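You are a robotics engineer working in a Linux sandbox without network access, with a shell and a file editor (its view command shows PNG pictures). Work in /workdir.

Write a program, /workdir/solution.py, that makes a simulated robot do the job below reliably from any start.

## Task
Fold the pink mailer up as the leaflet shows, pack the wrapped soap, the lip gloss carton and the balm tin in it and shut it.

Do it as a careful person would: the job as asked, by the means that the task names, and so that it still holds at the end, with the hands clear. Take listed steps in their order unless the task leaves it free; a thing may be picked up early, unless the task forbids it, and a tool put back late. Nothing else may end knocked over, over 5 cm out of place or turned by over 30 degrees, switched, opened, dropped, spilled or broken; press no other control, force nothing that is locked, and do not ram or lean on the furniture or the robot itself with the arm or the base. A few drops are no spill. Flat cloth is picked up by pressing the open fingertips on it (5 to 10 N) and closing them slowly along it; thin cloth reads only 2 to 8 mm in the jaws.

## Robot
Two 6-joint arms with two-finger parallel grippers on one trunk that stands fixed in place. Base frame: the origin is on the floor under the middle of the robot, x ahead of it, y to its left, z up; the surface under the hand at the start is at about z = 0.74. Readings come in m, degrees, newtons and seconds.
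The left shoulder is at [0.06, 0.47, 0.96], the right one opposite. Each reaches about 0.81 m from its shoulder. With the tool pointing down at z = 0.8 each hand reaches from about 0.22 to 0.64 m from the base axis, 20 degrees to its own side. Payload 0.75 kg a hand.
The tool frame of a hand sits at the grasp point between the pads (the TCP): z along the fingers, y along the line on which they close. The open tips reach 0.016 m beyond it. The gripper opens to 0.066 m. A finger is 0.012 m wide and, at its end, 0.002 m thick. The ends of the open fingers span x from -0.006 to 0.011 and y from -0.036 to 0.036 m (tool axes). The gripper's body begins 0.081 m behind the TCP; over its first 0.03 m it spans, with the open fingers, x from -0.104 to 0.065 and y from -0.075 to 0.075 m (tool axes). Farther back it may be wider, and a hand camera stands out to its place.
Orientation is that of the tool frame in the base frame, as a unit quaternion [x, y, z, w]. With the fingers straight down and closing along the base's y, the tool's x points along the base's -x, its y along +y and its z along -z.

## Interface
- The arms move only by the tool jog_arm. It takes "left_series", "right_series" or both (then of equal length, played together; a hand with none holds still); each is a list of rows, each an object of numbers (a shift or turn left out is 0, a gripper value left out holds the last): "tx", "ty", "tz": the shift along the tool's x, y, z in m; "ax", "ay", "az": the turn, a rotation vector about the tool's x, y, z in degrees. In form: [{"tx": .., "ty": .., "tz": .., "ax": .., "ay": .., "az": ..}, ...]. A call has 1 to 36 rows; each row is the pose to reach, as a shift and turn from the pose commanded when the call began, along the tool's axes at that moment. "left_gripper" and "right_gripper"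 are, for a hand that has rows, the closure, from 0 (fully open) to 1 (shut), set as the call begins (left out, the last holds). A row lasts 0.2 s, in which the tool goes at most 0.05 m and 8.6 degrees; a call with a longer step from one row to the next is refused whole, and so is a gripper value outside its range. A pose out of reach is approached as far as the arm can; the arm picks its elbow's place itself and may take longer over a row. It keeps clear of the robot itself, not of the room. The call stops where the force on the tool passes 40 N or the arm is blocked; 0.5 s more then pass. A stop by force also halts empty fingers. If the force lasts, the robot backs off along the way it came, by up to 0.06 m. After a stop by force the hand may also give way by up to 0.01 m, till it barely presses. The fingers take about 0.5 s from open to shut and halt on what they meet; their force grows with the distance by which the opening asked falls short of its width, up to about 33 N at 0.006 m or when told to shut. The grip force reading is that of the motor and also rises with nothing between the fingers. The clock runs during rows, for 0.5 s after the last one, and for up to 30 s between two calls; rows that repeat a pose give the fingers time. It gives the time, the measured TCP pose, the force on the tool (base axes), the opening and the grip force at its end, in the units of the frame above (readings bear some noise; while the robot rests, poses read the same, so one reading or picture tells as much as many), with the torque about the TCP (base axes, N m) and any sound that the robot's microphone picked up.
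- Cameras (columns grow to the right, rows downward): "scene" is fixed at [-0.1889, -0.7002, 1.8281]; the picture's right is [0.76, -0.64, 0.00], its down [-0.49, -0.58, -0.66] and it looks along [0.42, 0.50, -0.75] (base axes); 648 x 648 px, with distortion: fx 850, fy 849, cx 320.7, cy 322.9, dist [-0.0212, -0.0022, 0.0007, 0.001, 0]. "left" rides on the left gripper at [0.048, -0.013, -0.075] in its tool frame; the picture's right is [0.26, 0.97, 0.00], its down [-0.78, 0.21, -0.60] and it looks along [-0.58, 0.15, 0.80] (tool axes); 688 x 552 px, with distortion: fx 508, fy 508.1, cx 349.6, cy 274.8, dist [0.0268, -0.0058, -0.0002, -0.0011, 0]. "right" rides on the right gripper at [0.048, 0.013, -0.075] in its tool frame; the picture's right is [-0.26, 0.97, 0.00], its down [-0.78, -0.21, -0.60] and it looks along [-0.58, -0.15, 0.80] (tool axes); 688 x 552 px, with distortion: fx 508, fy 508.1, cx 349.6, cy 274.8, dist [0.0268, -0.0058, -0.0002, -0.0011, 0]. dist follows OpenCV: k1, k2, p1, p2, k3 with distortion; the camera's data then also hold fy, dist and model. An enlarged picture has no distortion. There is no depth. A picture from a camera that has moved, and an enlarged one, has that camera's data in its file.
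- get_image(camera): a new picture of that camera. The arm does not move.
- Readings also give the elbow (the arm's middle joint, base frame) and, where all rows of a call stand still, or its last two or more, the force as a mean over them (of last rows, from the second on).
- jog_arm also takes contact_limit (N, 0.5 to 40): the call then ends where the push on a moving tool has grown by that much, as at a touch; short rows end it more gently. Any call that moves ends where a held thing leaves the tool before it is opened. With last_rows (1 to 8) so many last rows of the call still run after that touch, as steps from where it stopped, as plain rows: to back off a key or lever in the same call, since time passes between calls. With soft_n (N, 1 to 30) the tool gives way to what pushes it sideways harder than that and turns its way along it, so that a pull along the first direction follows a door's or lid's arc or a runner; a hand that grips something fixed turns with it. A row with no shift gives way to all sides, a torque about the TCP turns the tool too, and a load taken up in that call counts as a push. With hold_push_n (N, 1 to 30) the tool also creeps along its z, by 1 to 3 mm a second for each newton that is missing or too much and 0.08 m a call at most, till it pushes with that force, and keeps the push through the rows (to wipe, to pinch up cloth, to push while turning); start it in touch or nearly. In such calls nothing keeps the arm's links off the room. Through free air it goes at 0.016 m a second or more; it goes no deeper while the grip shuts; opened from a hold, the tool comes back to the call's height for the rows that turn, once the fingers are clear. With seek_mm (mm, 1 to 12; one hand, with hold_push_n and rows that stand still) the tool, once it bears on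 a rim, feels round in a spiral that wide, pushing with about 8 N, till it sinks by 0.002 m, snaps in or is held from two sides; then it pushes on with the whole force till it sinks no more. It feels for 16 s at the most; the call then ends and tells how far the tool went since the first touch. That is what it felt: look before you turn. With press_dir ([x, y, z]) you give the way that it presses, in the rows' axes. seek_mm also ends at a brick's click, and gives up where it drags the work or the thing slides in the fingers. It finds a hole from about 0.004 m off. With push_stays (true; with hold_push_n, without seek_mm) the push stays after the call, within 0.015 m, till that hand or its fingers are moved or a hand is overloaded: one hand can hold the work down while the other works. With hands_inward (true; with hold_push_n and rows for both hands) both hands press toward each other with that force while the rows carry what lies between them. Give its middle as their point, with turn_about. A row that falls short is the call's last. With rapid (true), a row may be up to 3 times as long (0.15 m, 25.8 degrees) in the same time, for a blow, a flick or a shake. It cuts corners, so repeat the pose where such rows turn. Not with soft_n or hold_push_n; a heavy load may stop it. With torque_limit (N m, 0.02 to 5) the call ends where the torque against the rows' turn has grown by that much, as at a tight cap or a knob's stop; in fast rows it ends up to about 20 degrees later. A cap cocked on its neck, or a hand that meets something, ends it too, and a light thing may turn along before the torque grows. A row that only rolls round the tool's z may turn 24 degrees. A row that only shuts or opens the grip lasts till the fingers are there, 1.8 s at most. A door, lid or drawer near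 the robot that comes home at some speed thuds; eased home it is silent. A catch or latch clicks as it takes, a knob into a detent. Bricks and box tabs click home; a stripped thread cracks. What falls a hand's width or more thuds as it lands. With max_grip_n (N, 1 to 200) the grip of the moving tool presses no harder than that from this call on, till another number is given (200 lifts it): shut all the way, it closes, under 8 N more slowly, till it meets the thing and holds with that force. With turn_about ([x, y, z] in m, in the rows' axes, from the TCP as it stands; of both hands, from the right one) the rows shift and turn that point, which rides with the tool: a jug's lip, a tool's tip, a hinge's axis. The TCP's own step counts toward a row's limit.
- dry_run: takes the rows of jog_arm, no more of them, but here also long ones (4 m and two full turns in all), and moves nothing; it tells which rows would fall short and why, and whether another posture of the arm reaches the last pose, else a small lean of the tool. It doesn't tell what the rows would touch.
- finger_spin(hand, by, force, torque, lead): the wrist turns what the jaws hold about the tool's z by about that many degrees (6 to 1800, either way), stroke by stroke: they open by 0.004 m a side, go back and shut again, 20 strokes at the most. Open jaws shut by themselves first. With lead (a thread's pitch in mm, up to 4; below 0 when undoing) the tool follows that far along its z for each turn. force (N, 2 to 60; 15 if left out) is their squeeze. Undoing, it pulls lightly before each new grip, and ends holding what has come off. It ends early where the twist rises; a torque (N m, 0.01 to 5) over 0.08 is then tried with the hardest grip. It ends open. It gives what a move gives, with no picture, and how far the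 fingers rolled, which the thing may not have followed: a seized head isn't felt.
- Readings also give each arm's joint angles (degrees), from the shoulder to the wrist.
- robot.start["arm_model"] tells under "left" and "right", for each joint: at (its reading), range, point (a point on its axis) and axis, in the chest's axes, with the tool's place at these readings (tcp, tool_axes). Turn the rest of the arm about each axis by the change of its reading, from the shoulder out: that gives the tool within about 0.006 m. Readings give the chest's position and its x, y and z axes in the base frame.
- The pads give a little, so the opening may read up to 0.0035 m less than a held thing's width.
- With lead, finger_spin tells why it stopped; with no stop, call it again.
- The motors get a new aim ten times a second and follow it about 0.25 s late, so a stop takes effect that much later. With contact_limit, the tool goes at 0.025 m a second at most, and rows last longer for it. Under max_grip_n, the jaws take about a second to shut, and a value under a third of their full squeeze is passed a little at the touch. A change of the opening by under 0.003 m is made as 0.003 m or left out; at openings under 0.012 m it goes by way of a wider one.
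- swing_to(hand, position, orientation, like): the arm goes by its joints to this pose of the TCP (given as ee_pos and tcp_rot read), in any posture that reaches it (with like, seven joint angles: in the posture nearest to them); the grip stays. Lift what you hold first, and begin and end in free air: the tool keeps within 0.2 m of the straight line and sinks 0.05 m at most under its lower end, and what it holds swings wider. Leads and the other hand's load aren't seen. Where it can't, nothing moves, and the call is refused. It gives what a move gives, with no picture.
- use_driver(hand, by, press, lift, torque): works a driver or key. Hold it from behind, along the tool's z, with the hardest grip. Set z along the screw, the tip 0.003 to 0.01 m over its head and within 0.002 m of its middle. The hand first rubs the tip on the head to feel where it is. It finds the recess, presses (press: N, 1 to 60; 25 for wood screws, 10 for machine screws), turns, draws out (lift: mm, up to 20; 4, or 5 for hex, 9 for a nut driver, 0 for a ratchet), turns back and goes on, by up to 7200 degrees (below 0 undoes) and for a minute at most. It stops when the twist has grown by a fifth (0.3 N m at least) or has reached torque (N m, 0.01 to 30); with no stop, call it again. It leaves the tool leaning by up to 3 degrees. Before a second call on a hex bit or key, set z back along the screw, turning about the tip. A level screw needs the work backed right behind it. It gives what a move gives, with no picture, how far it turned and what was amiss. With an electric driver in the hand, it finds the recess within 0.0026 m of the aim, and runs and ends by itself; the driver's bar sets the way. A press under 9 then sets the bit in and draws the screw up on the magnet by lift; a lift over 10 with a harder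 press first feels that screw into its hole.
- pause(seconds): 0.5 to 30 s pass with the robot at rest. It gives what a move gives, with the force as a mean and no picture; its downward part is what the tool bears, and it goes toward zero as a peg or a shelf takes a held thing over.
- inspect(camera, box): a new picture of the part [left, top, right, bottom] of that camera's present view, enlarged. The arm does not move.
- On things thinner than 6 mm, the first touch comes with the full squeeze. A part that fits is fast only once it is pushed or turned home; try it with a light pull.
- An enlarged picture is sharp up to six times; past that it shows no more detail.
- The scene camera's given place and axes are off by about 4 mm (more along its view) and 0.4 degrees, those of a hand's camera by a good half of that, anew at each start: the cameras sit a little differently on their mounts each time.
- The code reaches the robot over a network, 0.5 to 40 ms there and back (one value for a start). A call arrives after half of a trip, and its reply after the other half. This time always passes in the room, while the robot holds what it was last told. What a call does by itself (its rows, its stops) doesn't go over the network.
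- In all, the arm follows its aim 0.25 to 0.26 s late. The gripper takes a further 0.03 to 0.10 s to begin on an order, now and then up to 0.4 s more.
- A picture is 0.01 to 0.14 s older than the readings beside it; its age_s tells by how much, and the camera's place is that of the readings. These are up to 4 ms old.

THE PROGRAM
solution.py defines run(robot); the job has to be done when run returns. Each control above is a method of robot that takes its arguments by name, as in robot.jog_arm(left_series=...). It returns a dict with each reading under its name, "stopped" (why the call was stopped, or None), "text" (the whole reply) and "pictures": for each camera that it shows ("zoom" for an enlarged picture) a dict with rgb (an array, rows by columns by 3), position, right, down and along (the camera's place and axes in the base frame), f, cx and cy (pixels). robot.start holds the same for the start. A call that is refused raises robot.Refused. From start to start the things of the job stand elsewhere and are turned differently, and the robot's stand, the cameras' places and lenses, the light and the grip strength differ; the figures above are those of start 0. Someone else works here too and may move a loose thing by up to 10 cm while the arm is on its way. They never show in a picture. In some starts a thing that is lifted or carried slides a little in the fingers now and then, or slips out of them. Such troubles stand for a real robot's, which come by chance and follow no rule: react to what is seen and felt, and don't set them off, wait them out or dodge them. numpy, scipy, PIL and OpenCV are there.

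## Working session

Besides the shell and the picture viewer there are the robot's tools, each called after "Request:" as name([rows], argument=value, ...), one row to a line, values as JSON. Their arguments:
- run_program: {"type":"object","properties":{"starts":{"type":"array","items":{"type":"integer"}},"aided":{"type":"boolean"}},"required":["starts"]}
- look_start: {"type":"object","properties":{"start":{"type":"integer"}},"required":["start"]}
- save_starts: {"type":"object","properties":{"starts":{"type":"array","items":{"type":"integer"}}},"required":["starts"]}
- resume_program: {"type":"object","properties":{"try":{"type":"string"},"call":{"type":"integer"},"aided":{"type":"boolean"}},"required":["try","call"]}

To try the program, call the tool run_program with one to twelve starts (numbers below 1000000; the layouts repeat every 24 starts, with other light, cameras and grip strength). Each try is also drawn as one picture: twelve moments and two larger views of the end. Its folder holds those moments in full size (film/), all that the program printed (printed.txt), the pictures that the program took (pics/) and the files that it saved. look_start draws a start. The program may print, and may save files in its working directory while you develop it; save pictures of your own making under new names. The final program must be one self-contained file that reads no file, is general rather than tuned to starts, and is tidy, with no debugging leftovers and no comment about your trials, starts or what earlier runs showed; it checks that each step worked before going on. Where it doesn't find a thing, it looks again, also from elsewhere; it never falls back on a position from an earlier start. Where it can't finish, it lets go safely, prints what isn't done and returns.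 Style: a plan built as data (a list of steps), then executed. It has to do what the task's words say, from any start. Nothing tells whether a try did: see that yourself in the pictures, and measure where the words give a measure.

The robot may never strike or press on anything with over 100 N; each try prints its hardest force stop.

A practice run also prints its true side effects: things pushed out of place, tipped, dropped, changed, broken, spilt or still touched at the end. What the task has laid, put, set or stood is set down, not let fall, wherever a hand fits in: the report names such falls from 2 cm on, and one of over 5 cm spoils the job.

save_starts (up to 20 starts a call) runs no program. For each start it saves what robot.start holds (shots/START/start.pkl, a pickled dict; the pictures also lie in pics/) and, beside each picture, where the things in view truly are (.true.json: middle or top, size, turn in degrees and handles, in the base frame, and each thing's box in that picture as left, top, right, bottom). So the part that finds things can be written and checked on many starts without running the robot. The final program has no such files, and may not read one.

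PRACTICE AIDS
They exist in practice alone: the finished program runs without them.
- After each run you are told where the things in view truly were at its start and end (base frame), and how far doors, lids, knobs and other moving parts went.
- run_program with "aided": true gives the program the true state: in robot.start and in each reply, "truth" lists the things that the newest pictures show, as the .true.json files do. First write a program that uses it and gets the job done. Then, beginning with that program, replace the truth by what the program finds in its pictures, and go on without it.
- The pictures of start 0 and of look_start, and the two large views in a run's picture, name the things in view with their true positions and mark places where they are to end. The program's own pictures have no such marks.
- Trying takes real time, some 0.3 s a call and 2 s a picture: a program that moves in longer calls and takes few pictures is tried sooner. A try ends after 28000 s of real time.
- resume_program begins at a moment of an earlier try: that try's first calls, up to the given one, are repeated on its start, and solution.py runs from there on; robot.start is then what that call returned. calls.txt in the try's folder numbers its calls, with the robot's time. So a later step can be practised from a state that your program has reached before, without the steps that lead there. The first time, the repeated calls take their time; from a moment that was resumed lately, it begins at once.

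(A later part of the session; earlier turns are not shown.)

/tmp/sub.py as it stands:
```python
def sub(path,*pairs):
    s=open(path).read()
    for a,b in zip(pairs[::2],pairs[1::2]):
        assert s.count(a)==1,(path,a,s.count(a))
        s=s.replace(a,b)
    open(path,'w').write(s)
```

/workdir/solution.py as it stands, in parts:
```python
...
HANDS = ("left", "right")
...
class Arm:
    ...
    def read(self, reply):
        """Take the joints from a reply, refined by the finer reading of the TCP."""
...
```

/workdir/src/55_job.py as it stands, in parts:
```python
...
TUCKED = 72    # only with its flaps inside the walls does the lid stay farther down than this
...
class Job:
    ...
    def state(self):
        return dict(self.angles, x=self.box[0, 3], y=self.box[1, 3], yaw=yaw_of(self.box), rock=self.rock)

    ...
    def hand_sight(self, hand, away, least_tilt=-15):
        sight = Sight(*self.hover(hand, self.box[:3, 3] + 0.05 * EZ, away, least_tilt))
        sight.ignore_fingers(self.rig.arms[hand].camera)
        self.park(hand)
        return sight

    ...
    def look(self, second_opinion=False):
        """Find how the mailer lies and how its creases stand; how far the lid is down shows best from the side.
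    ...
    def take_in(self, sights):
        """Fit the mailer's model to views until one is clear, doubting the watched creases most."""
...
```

Request:
resume_program(try="112_start2022", call=356, aided=true)

```text
start 2022: the program ran to its end; ended at 1281 s after 182 calls; force stops 0; side effects: none; picture: runs/114_start2022/film.png
truly, at the start (base frame, m): pink mailer middle [0.371, 0.141, 0.741], turned -87.0 degrees; wrapped soap middle [0.431, -0.163, 0.755], turned 86.0 degrees; pink mailer inside top [0.375, 0.142, 0.743], turned -87.0 degrees; lip gloss carton middle [0.515, -0.168, 0.755], turned 86.0 degrees; balm tin middle [0.595, -0.174, 0.754], turned 86.0 degrees; pink mailer right inner wall middle [0.382, -0.052, 0.741], turned to 0.0 degrees (shut 90.0, open 0.0); project board middle [0.515, -0.168, 0.743], turned 86.0 degrees; pink mailer right wall top middle [0.38, -0.018, 0.741], turned to 0.0 degrees (shut 90.0, open 0.0); pink mailer front wall middle [0.281, 0.137, 0.741], turned to 0.0 degrees (shut 90.0, open 0.0); pink mailer right outer wall middle [0.378, 0.017, 0.741], turned to -0.0 degrees (shut 90.0, open 0.0); pink mailer right front ear middle [0.288, 0.021, 0.741], turned to -0.0 degrees (shut 90.0, open 0.0); pink mailer back wall middle [0.462, 0.146, 0.741], turned to -0.0 degrees (shut 90.0, open 0.0); pink mailer right back ear middle [0.466, 0.03, 0.741], turned to 0.0 degrees (shut 90.0, open 0.0); pink mailer left front ear middle [0.276, 0.253, 0.741], turned to -0.0 degrees (shut 90.0, open 0.0); pink mailer left outer wall middle [0.364, 0.266, 0.741], turned to -0.0 degrees (shut 90.0, open 0.0); pink mailer left back ear middle [0.454, 0.262, 0.741], turned to 0.0 degrees (shut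 90.0, open 0.0)
truly, at the end (base frame, m): pink mailer middle [0.377, 0.105, 0.741], turned -27.0 degrees; pink mailer left wall top middle [0.297, 0.146, 0.805], turned to 80.2 degrees (shut 90.0, open 0.0); pink mailer left outer wall middle [0.294, 0.148, 0.773], turned to 89.6 degrees (shut 90.0, open 0.0); pink mailer left lid wing middle [0.305, 0.143, 0.779], turned to 91.3 degrees (shut 90.0, open 0.0); pink mailer left inner wall middle [0.3, 0.144, 0.775], turned to 99.0 degrees (shut 90.0, open 0.0); pillow mist middle [0.436, -0.67, 0.786], turned -90.0 degrees; pink mailer lid middle [0.377, 0.105, 0.802], turned to 91.1 degrees (shut 90.0, open 0.0); pink mailer back wall middle [0.404, 0.157, 0.773], turned to 91.2 degrees (shut 90.0, open 0.0); pink mailer tuck flap middle [0.351, 0.055, 0.772], turned to 88.5 degrees (shut 90.0, open 0.0); pink mailer front wall middle [0.35, 0.052, 0.773], turned to 89.2 degrees (shut 90.0, open 0.0); project board middle [0.515, -0.169, 0.743], turned 87.0 degrees; earplugs middle [0.426, -0.75, 0.752], turned -78.0 degrees; pink mailer right wall top middle [0.457, 0.063, 0.805], turned to 79.6 degrees (shut 90.0, open 0.0); pink mailer right lid wing middle [0.447, 0.069, 0.779], turned to 97.4 degrees (shut 90.0, open 0.0)
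truly, parts that move: pink mailer right inner wall turns from 90 (shut) to 0 (open) degrees: 0 at the start, 0 to 105.3 on the way, 99.7 at the end; pink mailer right wall top turns from 90 (shut) to 0 (open) degrees: 0 at the start, 0 to 99.1 on the way, 79.6 at the end; pink mailer front wall turns from 90 (shut) to 0 (open) degrees: 0 at the start, -0.6 to 138.3 on the way, 89.2 at the end; pink mailer right outer wall turns from 90 (shut) to 0 (open) degrees: -0 at the start, -0.1 to 90.5 on the way, 89.7 at the end; pink mailer right front ear turns from 90 (shut) to 0 (open) degrees: -0 at the start, -5.1 to 145.7 on the way, 89.5 at the end; pink mailer back wall turns from 90 (shut) to 0 (open) degrees: -0 at the start, -0.1 to 147.4 on the way, 91.2 at the end; pink mailer right back ear turns from 90 (shut) to 0 (open) degrees: 0 at the start, -27.2 to 146.1 on the way, 89.5 at the end; pink mailer left front ear turns from 90 (shut) to 0 (open) degrees: -0 at the start, -5.1 to 150.4 on the way, 89.5 at the end
0 found tin [  72.   598.3 -167.3    0. ] l:m[-3  1  1] op40 r:m[ 0 -1  1] op66 box(-1,1,0,z0,t0) 
#152 found tin [  86.3  592.5 -170.2    0. ] l:m[-3  1  1] op40 r:m[-1  0  0] op66 box(-1,1,0,z0,t0) 
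#154 close tin 0.83 593 -170 0 l:m[-3  1  1] op40 r:m[-1  1  3] op66 box(-1,1,0,z0,t0) 
#156 close tin 0.79 594 -171 0 l:m[-3  1  1] op40 r:m[ 1 -1 -0] op66 box(-1,1,0,z0,t0) 
#163 HELD tin over 0.71 [-4.  0.] true [ 5.  1. 14.] 1 op47 [-1. -0. -0.]
#166 lowered l:m[-3  1  1] op40 r:m[2 0 3] op47 box(-1,1,0,z0,t0) 
#170 PACKED ['carton', 'soap', 'tin'] soap[-48.   2.  12.]-3/0 carton[-9.  0. 12.]1/0 tin[43.  2. 11.]87/0
#172 LOOK 0.97 0s at(369,99,-26) err(-1,1,-0.5) rock 0/0 liw=90/99 lwto=90/80
#172 pack done l:m[-3  1  1] op40 r:m[ 2 -1 -1] op66 box(-1,1,-0,z0,t0) 
#178 creased l:m[-1 -2  2] op2 r:m[ 1 -1 -1] op66 box(-0,5,-0,z10,t10) tuf=112
#184 LOOK 0.99 1s at(377,110,-26) err(-1,1,0.1) rock 0/0 liw=90/99 lwto=90/80 tuf=67/66
#184 crease_tuck done l:m[-0 -0  0] op30 r:m[ 1 -2  0] op66 box(-1,1,-0,z0,t0) tuf=66
#188 6,88 l:m[-0  1  1] op51 r:m[ 1 -2  0] op66 box(-1,1,-0,z0,t0) l=8 tuf=84
#189 12,100 l:m[-1 -0  4] op49 r:m[ 1 -2  0] op66 box(-1,1,-0,z0,t0) l=13 tuf=96
#190 19,111 l:m[-0 -1  2] op49 r:m[ 1 -2  0] op66 box(-1,1,-0,z0,t0) l=22 tuf=112
#191 26,120 l:m[ 1 -3  4] op52 r:m[ 1 -2  0] op66 box(-1,0,-0,z0,t0) l=24 tuf=116
#193 34,120 l:m[ 1 -3  4] op52 r:m[ 1 -2  1] op66 box(-1,1,-0,z0,t0) l=32
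#194 43,120 l:m[ 1 -3  4] op52 r:m[ 1 -2  1] op66 box(-1,1,-0,z0,t0) l=41
#195 51,120 l:m[ 1 -4  3] op52 r:m[ 1 -2  1] op66 box(-1,1,-0,z0,t0) l=49
#196 60,120 l:m[-0 -3  2] op52 r:m[ 1 -2  1] op66 box(-1,3,-0,z0,t0) l=59
#197 72,118 l:m[-0 -1  2] op52 r:m[ 1 -2  1] op66 box(-1,3,-0,z0,t0) l=69
#197 in l:m[-0 -1  2] op52 r:m[ 1 -2  1] op66 box(-1,3,-0,z0,t0) 
#198 open l:m[2 3 3] op66 r:m[ 1 -2  1] op66 box(0,-2,-0,z0,t0) tuf=103
#199 down l:m[1 1 3] op66 r:m[ 1 -2  1] op66 box(1,-3,-0,z0,t0) l=86 tuf=93
#206 LOOK 0.74 HAND 13s at(378,105,-27) err(-2,2,0.2) rock 0/0 l=85/86 liw=90/99 lwto=90/80 tuf=92/93
#206 tuck_lid_in done l:m[-1 -1  0] op66 r:m[ 1 -2  2] op66 box(-2,1,0,z0,t0) 
#217 LOOK 0.76 HAND 14s at(379,105,-27) err(-1,1,-0.0) rock 0/0 l=91/91 liw=90/99 lwto=90/80 tuf=92/88
#217 press_lid done l:m[ 1 -1 -0] op66 r:m[ 1 -2  2] op66 box(-2,1,0,z0,t0) l=91 tuf=88
soap [-50.   2.  12.] 87 0
carton [-11.   1.  12.] 90 0
tin [43.  2. 11.] 176 0
#218 end ([0.377, 0.105, 0.741], -27.0, 0) bw=91 fw=89 l=91 lfe=90 liw=99 llwi=91 low=90 lwto=80 rwto=80 tuf=88
```

```bash
cd /workdir; cp dev/clean_v3.py solution.py; grep -E "LOOK|TROUBLE|GAVE|end|^(soap|carton|tin)" $(ls -d runs/*_start2022 | tail -1)/log.txt | cut -c1-170
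```

```text
#39 LOOK 0.97 1s at(380,109,-88) err(-1,-0,-0.4) rock 0/0 liw=90/99 lwto=90/80 rwto=90/80
#61 LOOK 0.97 1s at(380,110,-88) err(-1,-1,-0.6) rock 0/0 liw=90/99 lwto=90/80 rlwi=74/96
#61 TROUBLE fold wing did not come out right l:m[-1 -1 -1] op30 r:m[-0 -0  0] op66 box(-2,-1,-1,z0,t0) 
#62 LOOK 0.97 1s at(380,110,-88) err(-1,-1,-0.6) rock 0/0 liw=90/99 lwto=90/80 rlwi=74/96
#84 LOOK 0.96 1s at(380,110,-88) err(-1,-1,-0.8) rock 0/0 liw=90/99 lwto=90/80 rlwi=74/98
#84 TROUBLE fold wing did not come out right l:m[-1 -1 -1] op30 r:m[ 0  2 -0] op66 box(-2,-1,-1,z0,t0) 
#88 LOOK 0.77 HAND 8s at(394,107,-88) err(-5,-15,-0.2) rock 0/0 l=-9/-1 liw=90/99 lwto=90/80 rlwi=99/98 tuf=6/1
#90 TROUBLE the mailer was moved l:m[0 0 0] op40 r:m[ 1 -0  0] op66 box(-2,13,-0,z0,t0) 
#94 LOOK 0.96 0s at(380,110,-88) err(-1,-1,-0.7) rock 0/0 liw=90/99 lwto=90/80
#103 LOOK 0.97 0s at(370,99,-27) err(-1,1,-0.0) rock 0/0 liw=90/99 lwto=90/80
#126 LOOK 0.97 0s at(370,99,-26) err(-1,1,-0.0) rock 0/0 liw=90/99 lwto=90/80
#149 LOOK 0.96 0s at(369,100,-27) err(-1,1,-0.0) rock 0/0 liw=90/99 lwto=90/80
#172 LOOK 0.97 0s at(369,99,-26) err(-1,1,-0.5) rock 0/0 liw=90/99 lwto=90/80
#184 LOOK 0.99 1s at(377,110,-26) err(-1,1,0.1) rock 0/0 liw=90/99 lwto=90/80 tuf=67/66
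#206 LOOK 0.74 HAND 13s at(378,105,-27) err(-2,2,0.2) rock 0/0 l=85/86 liw=90/99 lwto=90/80 tuf=92/93
#217 LOOK 0.76 HAND 14s at(379,105,-27) err(-1,1,-0.0) rock 0/0 l=91/91 liw=90/99 lwto=90/80 tuf=92/88
soap [-50.   2.  12.] 87 0
carton [-11.   1.  12.] 90 0
tin [43.  2. 11.] 176 0
#218 end ([0.377, 0.105, 0.741], -27.0, 0) bw=91 fw=89 l=91 lfe=90 liw=99 llwi=91 low=90 lwto=80 rwto=80 tuf=88
```

```bash
cd /workdir; cmp solution.py dev/clean_v3.py && echo same; wc -l solution.py; grep -n "second_opinion" -r src | head; sed -n 1,140p src/55_job.py
```

```text
same
2086 solution.py
src/70_plan.py:94:                job.look(second_opinion=attempt % 2 == 0)
src/55_job.py:109:    def look(self, second_opinion=False):
src/55_job.py:116:        elif self.watched and second_opinion:
# ---------------------------------------------------------------- poses at the mailer
# From here on, places on the mailer are given in mm in its own frame.

TUCKED = 72    # only with its flaps inside the walls does the lid stay farther down than this


def between(x, table):
    """A row of a table, interpolated at x in its first column."""
    table = np.array(table, float)
    return [np.interp(x, table[:, 0], column) for column in table.T[1:]]


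def tip_corners(finger, opening):
    return np.array([(x, side * (opening / 2 + y), TIP_Z) for x in (-0.0016, 0.008) for y in (0, 0.0025)
                     for side in ((finger,) if finger else (-1, 1))])


def fingertip(point, R, finger=0, opening=0.0, toward=-EZ):
    """The tool pose in which a fingertip, coming in the given direction, just touches a point."""
    corners = tip_corners(finger, opening * MM)
    middle = corners.mean(0)
    return pose(R, np.array(point) * MM - R @ middle - toward * ((corners - middle) @ R.T @ toward).max())


def pushing(panel, angles, spot, R, finger=0, opening=0.0, gap=0.0):
    """The tool pose with a fingertip on a panel's outer face, and the way that it pushes."""
    T = panel_poses(angles)[panel]
    return fingertip(apply(T, np.array([*spot, -gap]) * MM) / MM, R, finger, opening, T[:3, 2]), T[:3, 2]


def pinching(panel, angles, along, height, roll, lean=0.0):
    """The tool pose with a panel between the jaws, their tips at a height above its crease."""
    _, point, out, _ = PANELS[panel]
    R = turn(EZ, lean) @ facing(np.degrees(np.arctan2(-out[1], -out[0])), 90, roll)
    tips = point + (out * height + abs(out[[1, 0, 2]]) * along) * MM
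    return panel_poses(angles)[panel] @ pose(R, tips - R @ tip(0))


def up(mm):
    return shift(z=mm * MM)


def back(T, mm):
    """A tool pose drawn back along the fingers."""
    return T @ shift(z=-mm * MM)


class Job:
    """The rig, what is known of the mailer, and moves given in the mailer's frame."""

    def __init__(self, rig, blank, camera):
        self.rig, self.box, self.rock, self.camera = rig, blank, 0.0, camera
        self.bounds = free_bounds(blank)
        self.angles = {name: 0.0 for name in PANELS if name != "floor"}
        self.loose = {name for name in self.angles if not name.endswith(("outer wall", "wall top", "inner wall"))}
        self.locked, self.lifted, self.packed, self.touched = set(), set(), set(), False
        self.watched, self.last_seen = (), self.state()

    def lock(self, side):
        """A side has clicked home, which fixes its walls and ears."""
        fixed = {f"{side} {name}": angle for name, angle in (
            ("outer wall", 90), ("wall top", 90), ("inner wall", 90), ("front ear", 90), ("back ear", 90))}
        if self.locked:
            fixed.update({"front wall": 89, "back wall": 90})
        self.angles.update({"front wall": 87, "back wall": 88}, **fixed)
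        self.loose -= set(fixed)
        self.locked.add(side)

    # ---- looking

    def state(self):
        return dict(self.angles, x=self.box[0, 3], y=self.box[1, 3], yaw=yaw_of(self.box), rock=self.rock)

    def panels(self):
        return dict(zip(PANELS, placed_panels(self.state())))

    def scene_sight(self, margin=0.1):
        corners = np.vstack([apply(T, np.insert(PANELS[name][3], 2, 0, 1)) for name, T in self.panels().items()])
        balls = np.vstack([arm.whole_body(arm.joints, arm.opening) for arm in self.rig.arms.values()])
        return Sight(enlarged(self.rig, self.camera, corners, margin), self.camera, balls)

    def hand_picture(self, hand):
        """A picture by a hand's camera, and that camera's pose."""
        arm = self.rig.arms[hand]
        return self.rig.picture(hand), arm.tool() @ arm.camera

    def hover(self, hand, target, away, least_tilt=-15):
        """Point a hand's camera at a place, tilting the hand as little as the arm allows."""
        arm = self.rig.arms[hand]
        heading = np.degrees(np.arctan2(*(target - arm.shoulder)[1::-1]))
        poses = [pose(R, target - away * R @ arm.camera[:3, 2] - R @ arm.camera[:3, 3])
                 for R in (facing(heading, tilt) for tilt in range(least_tilt, 50, 5))]
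        self.travel(hand, max(poses, key=lambda T: min(arm.margin(T), 12)), 66)
        return self.hand_picture(hand)

    def hand_sight(self, hand, away, least_tilt=-15):
        sight = Sight(*self.hover(hand, self.box[:3, 3] + 0.05 * EZ, away, least_tilt))
        sight.ignore_fingers(self.rig.arms[hand].camera)
        self.park(hand)
        return sight

    def sights(self):
        """Views of the mailer, from the scene camera and then from either hand."""
        yield self.scene_sight()
        yield self.scene_sight(0.3)
        for hand in HANDS:
            yield self.hand_sight(hand, 0.5)

    def look(self, second_opinion=False):
        """Find how the mailer lies and how its creases stand; how far the lid is down shows best from the side.

        The scene camera sees some creases badly, so a second opinion on them may be had from a hand's."""
        self.take_in(self.sights())
        if "lid" in self.watched:
            self.take_in(self.hand_sight("left", away, tilt) for away, tilt in ((0.32, 15), (0.36, 5)))
        elif self.watched and second_opinion:
            self.take_in(self.hand_sight(hand, 0.5) for hand in HANDS)
        if self.angles["lid"] > TUCKED:
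            self.angles.update(dict.fromkeys(("tuck flap", "left lid wing", "right lid wing"), 92))

    def take_in(self, sights):
        """Fit the mailer's model to views until one is clear, doubting the watched creases most."""
        doubtful = [name for name in self.watched if name.split()[0] not in self.locked or name in self.loose]
        best = -1
        for sight in sights:
            seen = sight.interpret(self.state(), self.last_seen, self.loose, doubtful)
            if sight.agreement(seen) > best:
                best, state = sight.agreement(seen), seen
                self.seen, sight.share = (sight, state), best  # dev
            if best > 0.68:
                break
        if best < 0.5:
            raise Trouble("the mailer could not be made out")
        self.box = flat(state["x"], state["y"], state["yaw"], self.box[2, 3])
        self.angles = {name: state[name] for name in self.angles}
        self.rock = state["rock"] if state["rock"] > 8 else 0.0
        self.last_seen = self.state()

    def confirm(self):
        """Make sure that the mailer has not been moved while a hand was on its way to it."""
```

```bash
cd /workdir; cat src/70_plan.py; cat dev/clean.py; cat /tmp/sub.py; cat /tmp/e9.py; cat dev/mk.sh
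```

```text
# ---------------------------------------------------------------- the plan
# A step is an action with its arguments, a check of its outcome, the creases that it changes,
# and the steps whose outcome has to be there before it.

Step = namedtuple("Step", "action arguments check watched needs", defaults=((), ()))
ATTEMPTS = 7
LID = ("lid", "tuck flap")


def bent(least, *names):
    """A check that creases stand at more than an angle, and the creases to watch for it."""
    return lambda job: min(job.angles[name] for name in names) > least, names


def turning(*stations):
    """Take the mailer to the first of some stations, unless it lies at any of them."""
    return Step(turn_mailer, stations[:1], lambda job: any(map(job.lies_at, stations)))


def lifting(flap):
    return Step(lift_flap, (flap,), lambda job: job.angles[flap] + job.angles["back wall"] > 9, (flap,))


def ears(side, *also_watched):
    """An ear that jams shoves the mailer off its station, so the check covers that too."""
    station, (folded, watched) = EAR_STATION[side], bent(EAR_FOLDED, f"{side} front ear", f"{side} back ear")
    return Step(fold_ears, (side,), lambda job: folded(job) and job.lies_at(station), watched + also_watched, [turning(station)])


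def rolling(side, *stations):
    return Step(roll_side, (side,), lambda job: side in job.locked, tuple(side_angles(side, 0)), [turning(*stations)])


def winging(side):
    wing = f"{side} lid wing"
    return Step(fold_wing, (side,), *bent(84, wing), [turning(ROLL_STATION)])


def packing(item):
    return Step(pack, (item,), lambda job: item in job.packed, (), [turning(PACKING_STATION)])


FETCHING = Step(fetch_blank, (), wing_in_reach, (), [lifting(EAR)])
ROCKING = Step(rock_blank, (), lambda job: job.rock + job.angles["front wall"] > 28, ("rock", "back wall"), [FETCHING, lifting(WING)])
REFOLDING = ears("right")._replace(check=lambda job: job.angles["right back ear"] > EAR_FOLDED)
REOPENING = Step(reopen_lid, (), lambda job: job.angles["lid"] < 25, LID)
FACING = Step(turn_mailer, (PACKING_STATION,), lid_in_reach)
CREASING = Step(crease_tuck, (), *bent(58, "tuck flap"), [FACING])
TUCKING = Step(tuck_lid_in, (), lambda job: job.angles["lid"] > TUCKED, LID,
               [REOPENING, winging("left"), winging("right"), CREASING, FACING])

PLAN = [
    ("raise the front wall",
     Step(raise_front_wall, (), lambda job: job.angles["front wall"] > 60 and not job.rock, ("front wall",), [ROCKING])),
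    ("raise the back wall", Step(raise_back_wall, (), *bent(68, "back wall"), [turning(WALL_STATION)])),
    ("fold the right ears in", ears("right")),
    ("fold the left ears in", ears("left", "right back ear")),    # the lid no longer hides that one
    ("straighten the lid",
     Step(straighten_lid, (), lambda job: job.angles["back wall"] > 76 and job.angles[WING] < 10, (WING,),
          [REFOLDING, turning(EAR_STATION["left"])])),
    ("roll the right side", rolling("right", EAR_STATION["left"], ROLL_STATION)),
    ("roll the left side", rolling("left", ROLL_STATION)),
    ("fold the lid's left wing", winging("left")),
    ("fold the lid's right wing", winging("right")),
    ("pack the soap", packing("soap")),
    ("pack the lip gloss carton", packing("carton")),
    ("pack the balm tin", packing("tin")),
    ("shut the lid", Step(press_lid, (), lambda job: job.angles["lid"] > 84, LID, [TUCKING])),
]


def perform(job, step):
    """See to what a step needs, do it, look, and check its outcome."""
    for need in step.needs:
        if not need.check(job):
            perform(job, need)
    job.touched, job.watched = False, step.watched
    step.action(job, *step.arguments)
    job.park(*HANDS)
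    job.look()
    job.note(f"{step.action.__name__} done")
    if not step.check(job):
        raise Trouble(f"{step.action.__name__.replace('_', ' ')} did not come out right")


def achieve(job, step):
    """Perform a step; after trouble, let go, look and take up from what is seen."""
    for attempt in range(ATTEMPTS):
        try:
            if attempt:
                job.let_go()
                job.look(second_opinion=attempt % 2 == 0)
            if not attempt or not step.check(job):
                perform(job, step)
            return
        except (Trouble, job.rig.robot.Refused) as trouble:
            print(f"Trouble: {trouble}.")
            job.note(f"TROUBLE {trouble}")
    raise Trouble("a step failed again and again")


def run(robot):
    job, left_to_do = None, list(PLAN)
    try:
        rig = Rig(robot)
        job = Job(rig, *survey(rig))
        while left_to_do:
            achieve(job, left_to_do[0][1])
            left_to_do.pop(0)
        print("The mailer is folded, packed and shut.")
    except (Trouble, robot.Refused) as trouble:
        print(f"Stopped, as {trouble}. Not done: {', '.join(name for name, _ in left_to_do)}.")
        if job:
            with suppress(Trouble, robot.Refused):
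                job.let_go()
import re,glob,subprocess
text=open('/workdir/src/00_head.txt').read()+''.join(open(f).read() for f in sorted(glob.glob('/workdir/src/[1-8]*.py')))
lines=[l for l in text.split('\n') if not l.rstrip().endswith('# dev') and not re.match(r'\s*job\.note\(',l)]
text='\n'.join(lines)
text=re.sub(r'\n+(# -{20,})',r'\n\n\n\1',text)
text=re.sub(r'\n{4,}','\n\n\n',text).rstrip()+'\n'
open('/workdir/solution.py','w').write(text)
subprocess.run(['python3','-m','py_compile','/workdir/solution.py'],check=True)
print(len(text.split('\n')),'lines')
def sub(path,*pairs):
    s=open(path).read()
    for a,b in zip(pairs[::2],pairs[1::2]):
        assert s.count(a)==1,(path,a,s.count(a))
        s=s.replace(a,b)
    open(path,'w').write(s)
import glob
def run(robot):
    global QUIET
    if robot.start['time_s']<50:
        class W:
            def __getattr__(s,k): return getattr(robot,k)
        w=W(); rs=[robot.get_image(camera=c) for c in('left','right','scene')]
        w.start={**robot.start,**rs[-1],'pictures':{k:v for r in rs for k,v in r['pictures'].items()}}
        QUIET=True; begin(w); return
    spy,job=load(sorted(glob.glob('/workdir/runs/*_start2022/ck_0.pkl'))[-1][len('/workdir/runs/'):],robot)
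    rig=job.rig; rig.note(robot.start); rig.recover(HANDS)
    for a in rig.arms.values(): a.shut=False
    job.box=job.place(ROLL_STATION); job.lock('right'); job.lock('left')
    job.angles.update({'left lid wing':95}); job.last_seen=job.state(); job.watched=(); job.look()
    run_stages(spy,job,8,13)
#!/bin/bash
# usage: dev/mk.sh < experiment  -> solution.py
cd /workdir; cat src/[1-8]*.py dev/harness.py - > solution.py; python3 -m py_compile solution.py
```

```bash
cd /workdir; sed -n 140,175p src/55_job.py; grep -n "def interpret" -A42 src/*.py | cut -d- -f3- | head -80
```

```text
        """Make sure that the mailer has not been moved while a hand was on its way to it."""
        sight, state = self.scene_sight(), self.state()
        seen = sight.refine(sight.locate(state, 0.13, range(-32, 33, 4)), POSE_SLACK, (12, 8, 5, 3))
        moved = np.hypot(seen["x"] - state["x"], seen["y"] - state["y"]) + 0.002 * abs(seen["yaw"] - state["yaw"])
        if moved > 0.018 and sight.merit(seen) > 1.04 * sight.merit(state):
            self.box = flat(seen["x"], seen["y"], seen["yaw"], self.box[2, 3])
            raise Trouble("the mailer was moved")

    def look_closely(self, hand):
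        """Refine the flat blank's place with a hand's camera."""
        picture, camera = self.hand_picture(hand)
        seen, match = fit_blank(picture, inv(camera) @ self.box, slack=(0.003, 0.01), spans=(35, 20, 10, 5, 3))
        if len(match[0]) > 25:
            middle = match[0].mean(0)
            self.box = self.box @ shift((apply(inv(self.box) @ camera @ seen, middle) - middle)[0])

    # ---- moving

    def place(self, station):
        return flat(np.interp(self.bounds[0], (0.585, 0.675), station[:2]), *station[2:], self.box[2, 3])

    def lies_at(self, station):
        distance, angle = apart(self.box, self.place(station))
        return distance < 0.025 and angle < 8

    def ease(self, hand, poses, box=None):
        """How well a hand gets to poses: its least margin, in degrees to the joints' limits or in mm to the room."""
        arm, box = self.rig.arms[hand], self.box if box is None else box
        margin = min(arm.margin(box @ T) for T in poses)
        if margin < 0:
            return margin
        joints = np.array([arm.solve(box @ T) for T in poses])
        return min(margin, 162 - joints[:, 2].max(), room_gap(arm, np.array([*map(arm.body, joints)]), self.bounds).min() / MM + 12)

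    def miss(self, hand):
        """How far a hand is from where it was sent, in mm along the base's axes."""
src/46_sight.py:183:    def interpret(self, expected, earlier, loose, doubtful):
        """The state that the picture shows: near the expected one, unless another is clearly better."""
        def worth(state):
            return self.merit(state) * (1 + 0.3 * self.agreement(state))
        state = self.fit(expected, loose, doubtful)
        for start in (state, earlier):
            if self.agreement(state) < 0.85:
                other = self.fit(start, loose, sorted({"rock", *doubtful, *loose}))
                state = other if worth(other) - worth(state) > 0.04 * abs(worth(state)) else state
        return state
```

```bash
cd /workdir; python3 - <<'E'
exec(open('/tmp/sub.py').read())
sub('src/55_job.py',
'''    def look(self, second_opinion=False):
        """Find how the mailer lies and how its creases stand; how far the lid is down shows best from the side.

        The scene camera sees some creases badly, so a second opinion on them may be had from a hand's."""
''','''    def look(self, second_opinion=False):
        """Find how the mailer lies and how its creases stand; how far the lid is down shows best from the side."""
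''',
'''            self.take_in(self.hand_sight(hand, 0.5) for hand in HANDS)
        if self.angles["lid"] > TUCKED:
            self.angles.update(dict.fromkeys(("tuck flap", "left lid wing", "right lid wing"), 92))
''','''            self.review_creases()
        if self.angles["lid"] > TUCKED:
            self.angles.update(dict.fromkeys(("tuck flap", "left lid wing", "right lid wing"), 92))

    def review_creases(self):
        """Judge the watched creases by a hand's camera, as the scene camera may see a flap face on."""
        box, angles, rock = self.box, self.angles, self.rock
        self.take_in(self.hand_sight(hand, 0.5) for hand in HANDS)
        self.angles = {name: self.angles[name] if name in self.watched else angle for name, angle in angles.items()}
        self.box, self.rock = box, rock
        self.last_seen = self.state()
''')
E
python3 dev/clean.py; diff dev/clean_v3.py solution.py; cp solution.py dev/clean_v4.py
```

```text
2097 lines
1226c1226
<     def look(self):
---
>     def look(self, second_opinion=False):
1230a1231,1232
>         elif self.watched and second_opinion:
>             self.review_creases()
1233a1236,1243
>     def review_creases(self):
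>         """Judge the watched creases by a hand's camera, as the scene camera may see a flap face on."""
>         box, angles, rock = self.box, self.angles, self.rock
>         self.take_in(self.hand_sight(hand, 0.5) for hand in HANDS)
>         self.angles = {name: self.angles[name] if name in self.watched else angle for name, angle in angles.items()}
>         self.box, self.rock = box, rock
>         self.last_seen = self.state()
> 
2064c2074
<                 job.look()
---
>                 job.look(second_opinion=attempt % 2 == 0)
```

Request:
run_program(starts=[2046,2029,2030,2031,2032,2033,2034,2035,2036,2037,2038,2039])

```text
start 2046: the program ran to its end; ended at 1212 s after 499 calls; force stops 0; side effects: none; picture: runs/115_start2046/film.png
truly, at the start (base frame, m): pink mailer middle [0.371, 0.142, 0.741], turned -87.0 degrees; wrapped soap middle [0.431, -0.163, 0.755], turned 86.0 degrees; pink mailer inside top [0.375, 0.142, 0.743], turned -87.0 degrees; lip gloss carton middle [0.515, -0.168, 0.755], turned 86.0 degrees; balm tin middle [0.595, -0.173, 0.754], turned 86.0 degrees; pink mailer front wall middle [0.281, 0.137, 0.741], turned to 0.0 degrees (shut 90.0, open 0.0); project board middle [0.515, -0.168, 0.743], turned 86.0 degrees; pink mailer right inner wall middle [0.382, -0.052, 0.741], turned to 0.0 degrees (shut 90.0, open 0.0); pink mailer left front ear middle [0.276, 0.253, 0.741], turned to -0.0 degrees (shut 90.0, open 0.0); pink mailer left outer wall middle [0.364, 0.266, 0.741], turned to -0.0 degrees (shut 90.0, open 0.0); pink mailer right wall top middle [0.38, -0.018, 0.741], turned to 0.0 degrees (shut 90.0, open 0.0); pink mailer back wall middle [0.462, 0.146, 0.741], turned to -0.0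 degrees (shut 90.0, open 0.0); pink mailer right outer wall middle [0.378, 0.017, 0.741], turned to -0.0 degrees (shut 90.0, open 0.0); pink mailer left wall top middle [0.362, 0.301, 0.741], turned to 0.0 degrees (shut 90.0, open 0.0); pink mailer left back ear middle [0.454, 0.262, 0.741], turned to 0.0 degrees (shut 90.0, open 0.0); pink mailer left inner wall middle [0.361, 0.335, 0.741], turned to 0.0 degrees (shut 90.0, open 0.0)
truly, at the end (base frame, m): pink mailer middle [0.367, 0.102, 0.741], turned -28.0 degrees; pink mailer left wall top middle [0.288, 0.145, 0.805], turned to 80.3 degrees (shut 90.0, open 0.0); pink mailer back wall middle [0.395, 0.154, 0.773], turned to 91.2 degrees (shut 90.0, open 0.0); pink mailer left lid wing middle [0.295, 0.142, 0.779], turned to 89.6 degrees (shut 90.0, open 0.0); pink mailer left outer wall middle [0.285, 0.147, 0.773], turned to 89.6 degrees (shut 90.0, open 0.0); pink mailer left inner wall middle [0.291, 0.143, 0.775], turned to 99.0 degrees (shut 90.0, open 0.0); pink mailer lid middle [0.368, 0.103, 0.802], turned to 91.1 degrees (shut 90.0, open 0.0); pink mailer front wall middle [0.339, 0.05, 0.773], turned to 89.2 degrees (shut 90.0, open 0.0); pink mailer tuck flap middle [0.341, 0.053, 0.772], turned to 88.5 degrees (shut 90.0, open 0.0)
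truly, parts that move: pink mailer front wall turns from 90 (shut) to 0 (open) degrees: 0 at the start, -0.1 to 138.5 on the way, 89.2 at the end; pink mailer right inner wall turns from 90 (shut) to 0 (open) degrees: 0 at the start, 0 to 104.2 on the way, 99.1 at the end; pink mailer left front ear turns from 90 (shut) to 0 (open) degrees: -0 at the start, -5.5 to 152.1 on the way, 89.5 at the end; pink mailer left outer wall turns from 90 (shut) to 0 (open) degrees: -0 at the start, -0 to 90.4 on the way, 89.6 at the end; pink mailer right wall top turns from 90 (shut) to 0 (open) degrees: 0 at the start, -0.1 to 99.1 on the way, 80.1 at the end; pink mailer back wall turns from 90 (shut) to 0 (open) degrees: -0 at the start, -0.1 to 148.2 on the way, 91.2 at the end; pink mailer right outer wall turns from 90 (shut) to 0 (open) degrees: -0 at the start, -0.5 to 90.5 on the way, 89.6 at the end; pink mailer left wall top turns from 90 (shut) to 0 (open) degrees: 0 at the start, 0 to 99.4 on the way, 80.3 at the end
The mailer is folded, packed and shut.

start 2029: the program ran to its end; ended at 1070 s after 456 calls; force stops 0; side effects: none; picture: runs/115_start2029/film.png
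truly, at the start (base frame, m): pink mailer middle [0.29, 0.147, 0.741], turned -63.0 degrees; wrapped soap middle [0.43, -0.395, 0.755], turned -161.0 degrees; pink mailer inside top [0.294, 0.148, 0.743], turned -63.0 degrees; lip gloss carton middle [0.403, -0.315, 0.755], turned -161.0 degrees; balm tin middle [0.378, -0.239, 0.754], turned -161.0 degrees; project board middle [0.403, -0.315, 0.743], turned -161.0 degrees; pink mailer right outer wall middle [0.347, 0.035, 0.741], turned to -0.0 degrees (shut 90.0, open 0.0); pink mailer right wall top middle [0.363, 0.004, 0.741], turned to 0.0 degrees (shut 90.0, open 0.0); pink mailer right back ear middle [0.422, 0.084, 0.741], turned to 0.0 degrees (shut 90.0, open 0.0); pink mailer right inner wall middle [0.379, -0.026, 0.741], turned to 0.0 degrees (shut 90.0, open 0.0); pink mailer right front ear middle [0.264, 0.003, 0.741], turned to -0.0 degrees (shut 90.0, open 0.0); pink mailer back wall middle [0.371, 0.188, 0.741], turned to -0.0 degrees (shut 90.0, open 0.0); pink mailer front wall middle [0.21, 0.105, 0.741], turned to 0.0 degrees (shut 90.0, open 0.0); pink mailer right lid wing middle [0.498, 0.135, 0.741], turned to 0.0 degrees (shut 90.0, open 0.0); pink mailer lid middle [0.45, 0.228, 0.741], turned to -0.0 degrees (shut 90.0, open 0.0); pink mailer left outer wall middle [0.233, 0.258, 0.741], turned to -0.0 degrees (shut 90.0, open 0.0)
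truly, at the end (base frame, m): pink mailer middle [0.346, 0.106, 0.741], turned -28.0 degrees; pillow mist middle [0.336, -0.77, 0.786], turned -90.0 degrees; project board middle [0.403, -0.315, 0.743], turned -161.0 degrees; pink mailer left wall top middle [0.267, 0.149, 0.805], turned to 81.6 degrees (shut 90.0, open 0.0); pink mailer back wall middle [0.374, 0.157, 0.773], turned to 91.2 degrees (shut 90.0, open 0.0); pink mailer left lid wing middle [0.274, 0.146, 0.779], turned to 89.2 degrees (shut 90.0, open 0.0); pink mailer left outer wall middle [0.264, 0.151, 0.773], turned to 89.6 degrees (shut 90.0, open 0.0); pink mailer left inner wall middle [0.27, 0.147, 0.775], turned to 97.7 degrees (shut 90.0, open 0.0); earplugs middle [0.326, -0.85, 0.752], turned -78.0 degrees; pink mailer lid middle [0.346, 0.106, 0.802], turned to 91.1 degrees (shut 90.0, open 0.0); tray middle [0.506, -0.8, 0.757], turned -90.0 degrees
truly, parts that move: pink mailer right outer wall turns from 90 (shut) to 0 (open) degrees: -0 at the start, -0 to 90.5 on the way, 89.6 at the end; pink mailer right wall top turns from 90 (shut) to 0 (open) degrees: 0 at the start, 0 to 96 on the way, 80.4 at the end; pink mailer right back ear turns from 90 (shut) to 0 (open) degrees: 0 at the start, -18.4 to 143.9 on the way, 89.5 at the end; pink mailer right inner wall turns from 90 (shut) to 0 (open) degrees: 0 at the start, 0 to 108.6 on the way, 98.9 at the end; pink mailer right front ear turns from 90 (shut) to 0 (open) degrees: -0 at the start, -4.2 to 145.1 on the way, 89.5 at the end; pink mailer back wall turns from 90 (shut) to 0 (open) degrees: -0 at the start, -0 to 144.3 on the way, 91.2 at the end; pink mailer front wall turns from 90 (shut) to 0 (open) degrees: 0 at the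 start, -0.1 to 137.7 on the way, 89.2 at the end; pink mailer right lid wing turns from 90 (shut) to 0 (open) degrees: 0 at the start, 0 to 164.8 on the way, 98.1 at the end
Trouble: the right hand has no hold of the carton.
The mailer is folded, packed and shut.

start 2030: the program ran to its end; ended at 1068 s after 431 calls; force stops 0; side effects: none; picture: runs/115_start2030/film.png
truly, at the start (base frame, m): pink mailer middle [0.355, 0.141, 0.741], turned -57.0 degrees; wrapped soap middle [0.459, -0.293, 0.755], turned -169.0 degrees; pink mailer inside top [0.359, 0.143, 0.743], turned -57.0 degrees; lip gloss carton middle [0.442, -0.21, 0.755], turned -169.0 degrees; balm tin middle [0.426, -0.132, 0.754], turned -169.0 degrees; pink mailer front wall middle [0.279, 0.092, 0.741], turned to 0.0 degrees (shut 90.0, open 0.0); pink mailer right outer wall middle [0.423, 0.036, 0.741], turned to -0.0 degrees (shut 90.0, open 0.0); pink mailer right front ear middle [0.343, -0.005, 0.741], turned to -0.0 degrees (shut 90.0, open 0.0); pink mailer back wall middle [0.432, 0.19, 0.741], turned to -0.0 degrees (shut 90.0, open 0.0); pink mailer left front ear middle [0.218, 0.191, 0.741], turned to -0.0 degrees (shut 90.0, open 0.0); pink mailer left outer wall middle [0.288, 0.246, 0.741], turned to -0.0 degrees (shut 90.0, open 0.0); pink mailer right wall top middle [0.442, 0.007, 0.741], turned to 0.0 degrees (shut 90.0, open 0.0); pink mailer right back ear middle [0.493, 0.092, 0.741], turned to 0.0 degrees (shut 90.0, open 0.0); pink mailer left wall top middle [0.269, 0.276, 0.741], turned to 0.0 degrees (shut 90.0, open 0.0); pink mailer right inner wall middle [0.46, -0.022, 0.741], turned to 0.0 degrees (shut 90.0, open 0.0);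 pink mailer left back ear middle [0.368, 0.287, 0.741], turned to 0.0 degrees (shut 90.0, open 0.0)
truly, at the end (base frame, m): pink mailer middle [0.366, 0.1, 0.741], turned -28.0 degrees; pillow mist middle [0.336, -0.72, 0.786], turned -90.0 degrees; pink mailer left wall top middle [0.286, 0.143, 0.805], turned to 79.8 degrees (shut 90.0, open 0.0); pink mailer back wall middle [0.393, 0.152, 0.773], turned to 91.2 degrees (shut 90.0, open 0.0); pink mailer left lid wing middle [0.293, 0.139, 0.779], turned to 89.6 degrees (shut 90.0, open 0.0); pink mailer left outer wall middle [0.283, 0.144, 0.773], turned to 89.6 degrees (shut 90.0, open 0.0); pink mailer left inner wall middle [0.289, 0.141, 0.775], turned to 99.4 degrees (shut 90.0, open 0.0); tray middle [0.506, -0.75, 0.757], turned -90.0 degrees; pink mailer lid middle [0.366, 0.1, 0.802], turned to 91.1 degrees (shut 90.0, open 0.0); pink mailer left front ear middle [0.271, 0.114, 0.772], turned to 89.5 degrees (shut 90.0, open 0.0); project board middle [0.442, -0.211, 0.743], turned -168.0 degrees
truly, parts that move: pink mailer front wall turns from 90 (shut) to 0 (open) degrees: 0 at the start, 0 to 137.6 on the way, 89.2 at the end; pink mailer right outer wall turns from 90 (shut) to 0 (open) degrees: -0 at the start, -0.1 to 90.5 on the way, 89.7 at the end; pink mailer right front ear turns from 90 (shut) to 0 (open) degrees: -0 at the start, -4.1 to 144.9 on the way, 89.5 at the end; pink mailer back wall turns from 90 (shut) to 0 (open) degrees: -0 at the start, -0 to 144.5 on the way, 91.2 at the end; pink mailer left front ear turns from 90 (shut) to 0 (open) degrees: -0 at the start, -4.1 to 157.5 on the way, 89.5 at the end; pink mailer left outer wall turns from 90 (shut) to 0 (open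) degrees: -0 at the start, -0 to 90.4 on the way, 89.6 at the end; pink mailer right wall top turns from 90 (shut) to 0 (open) degrees: 0 at the start, 0 to 93.5 on the way, 79.6 at the end; pink mailer right back ear turns from 90 (shut) to 0 (open) degrees: 0 at the start, -18.9 to 145.7 on the way, 89.5 at the end
The mailer is folded, packed and shut.

start 2031: the program ran to its end; ended at 1163 s after 488 calls; force stops 0; side effects: none; picture: runs/115_start2031/film.png
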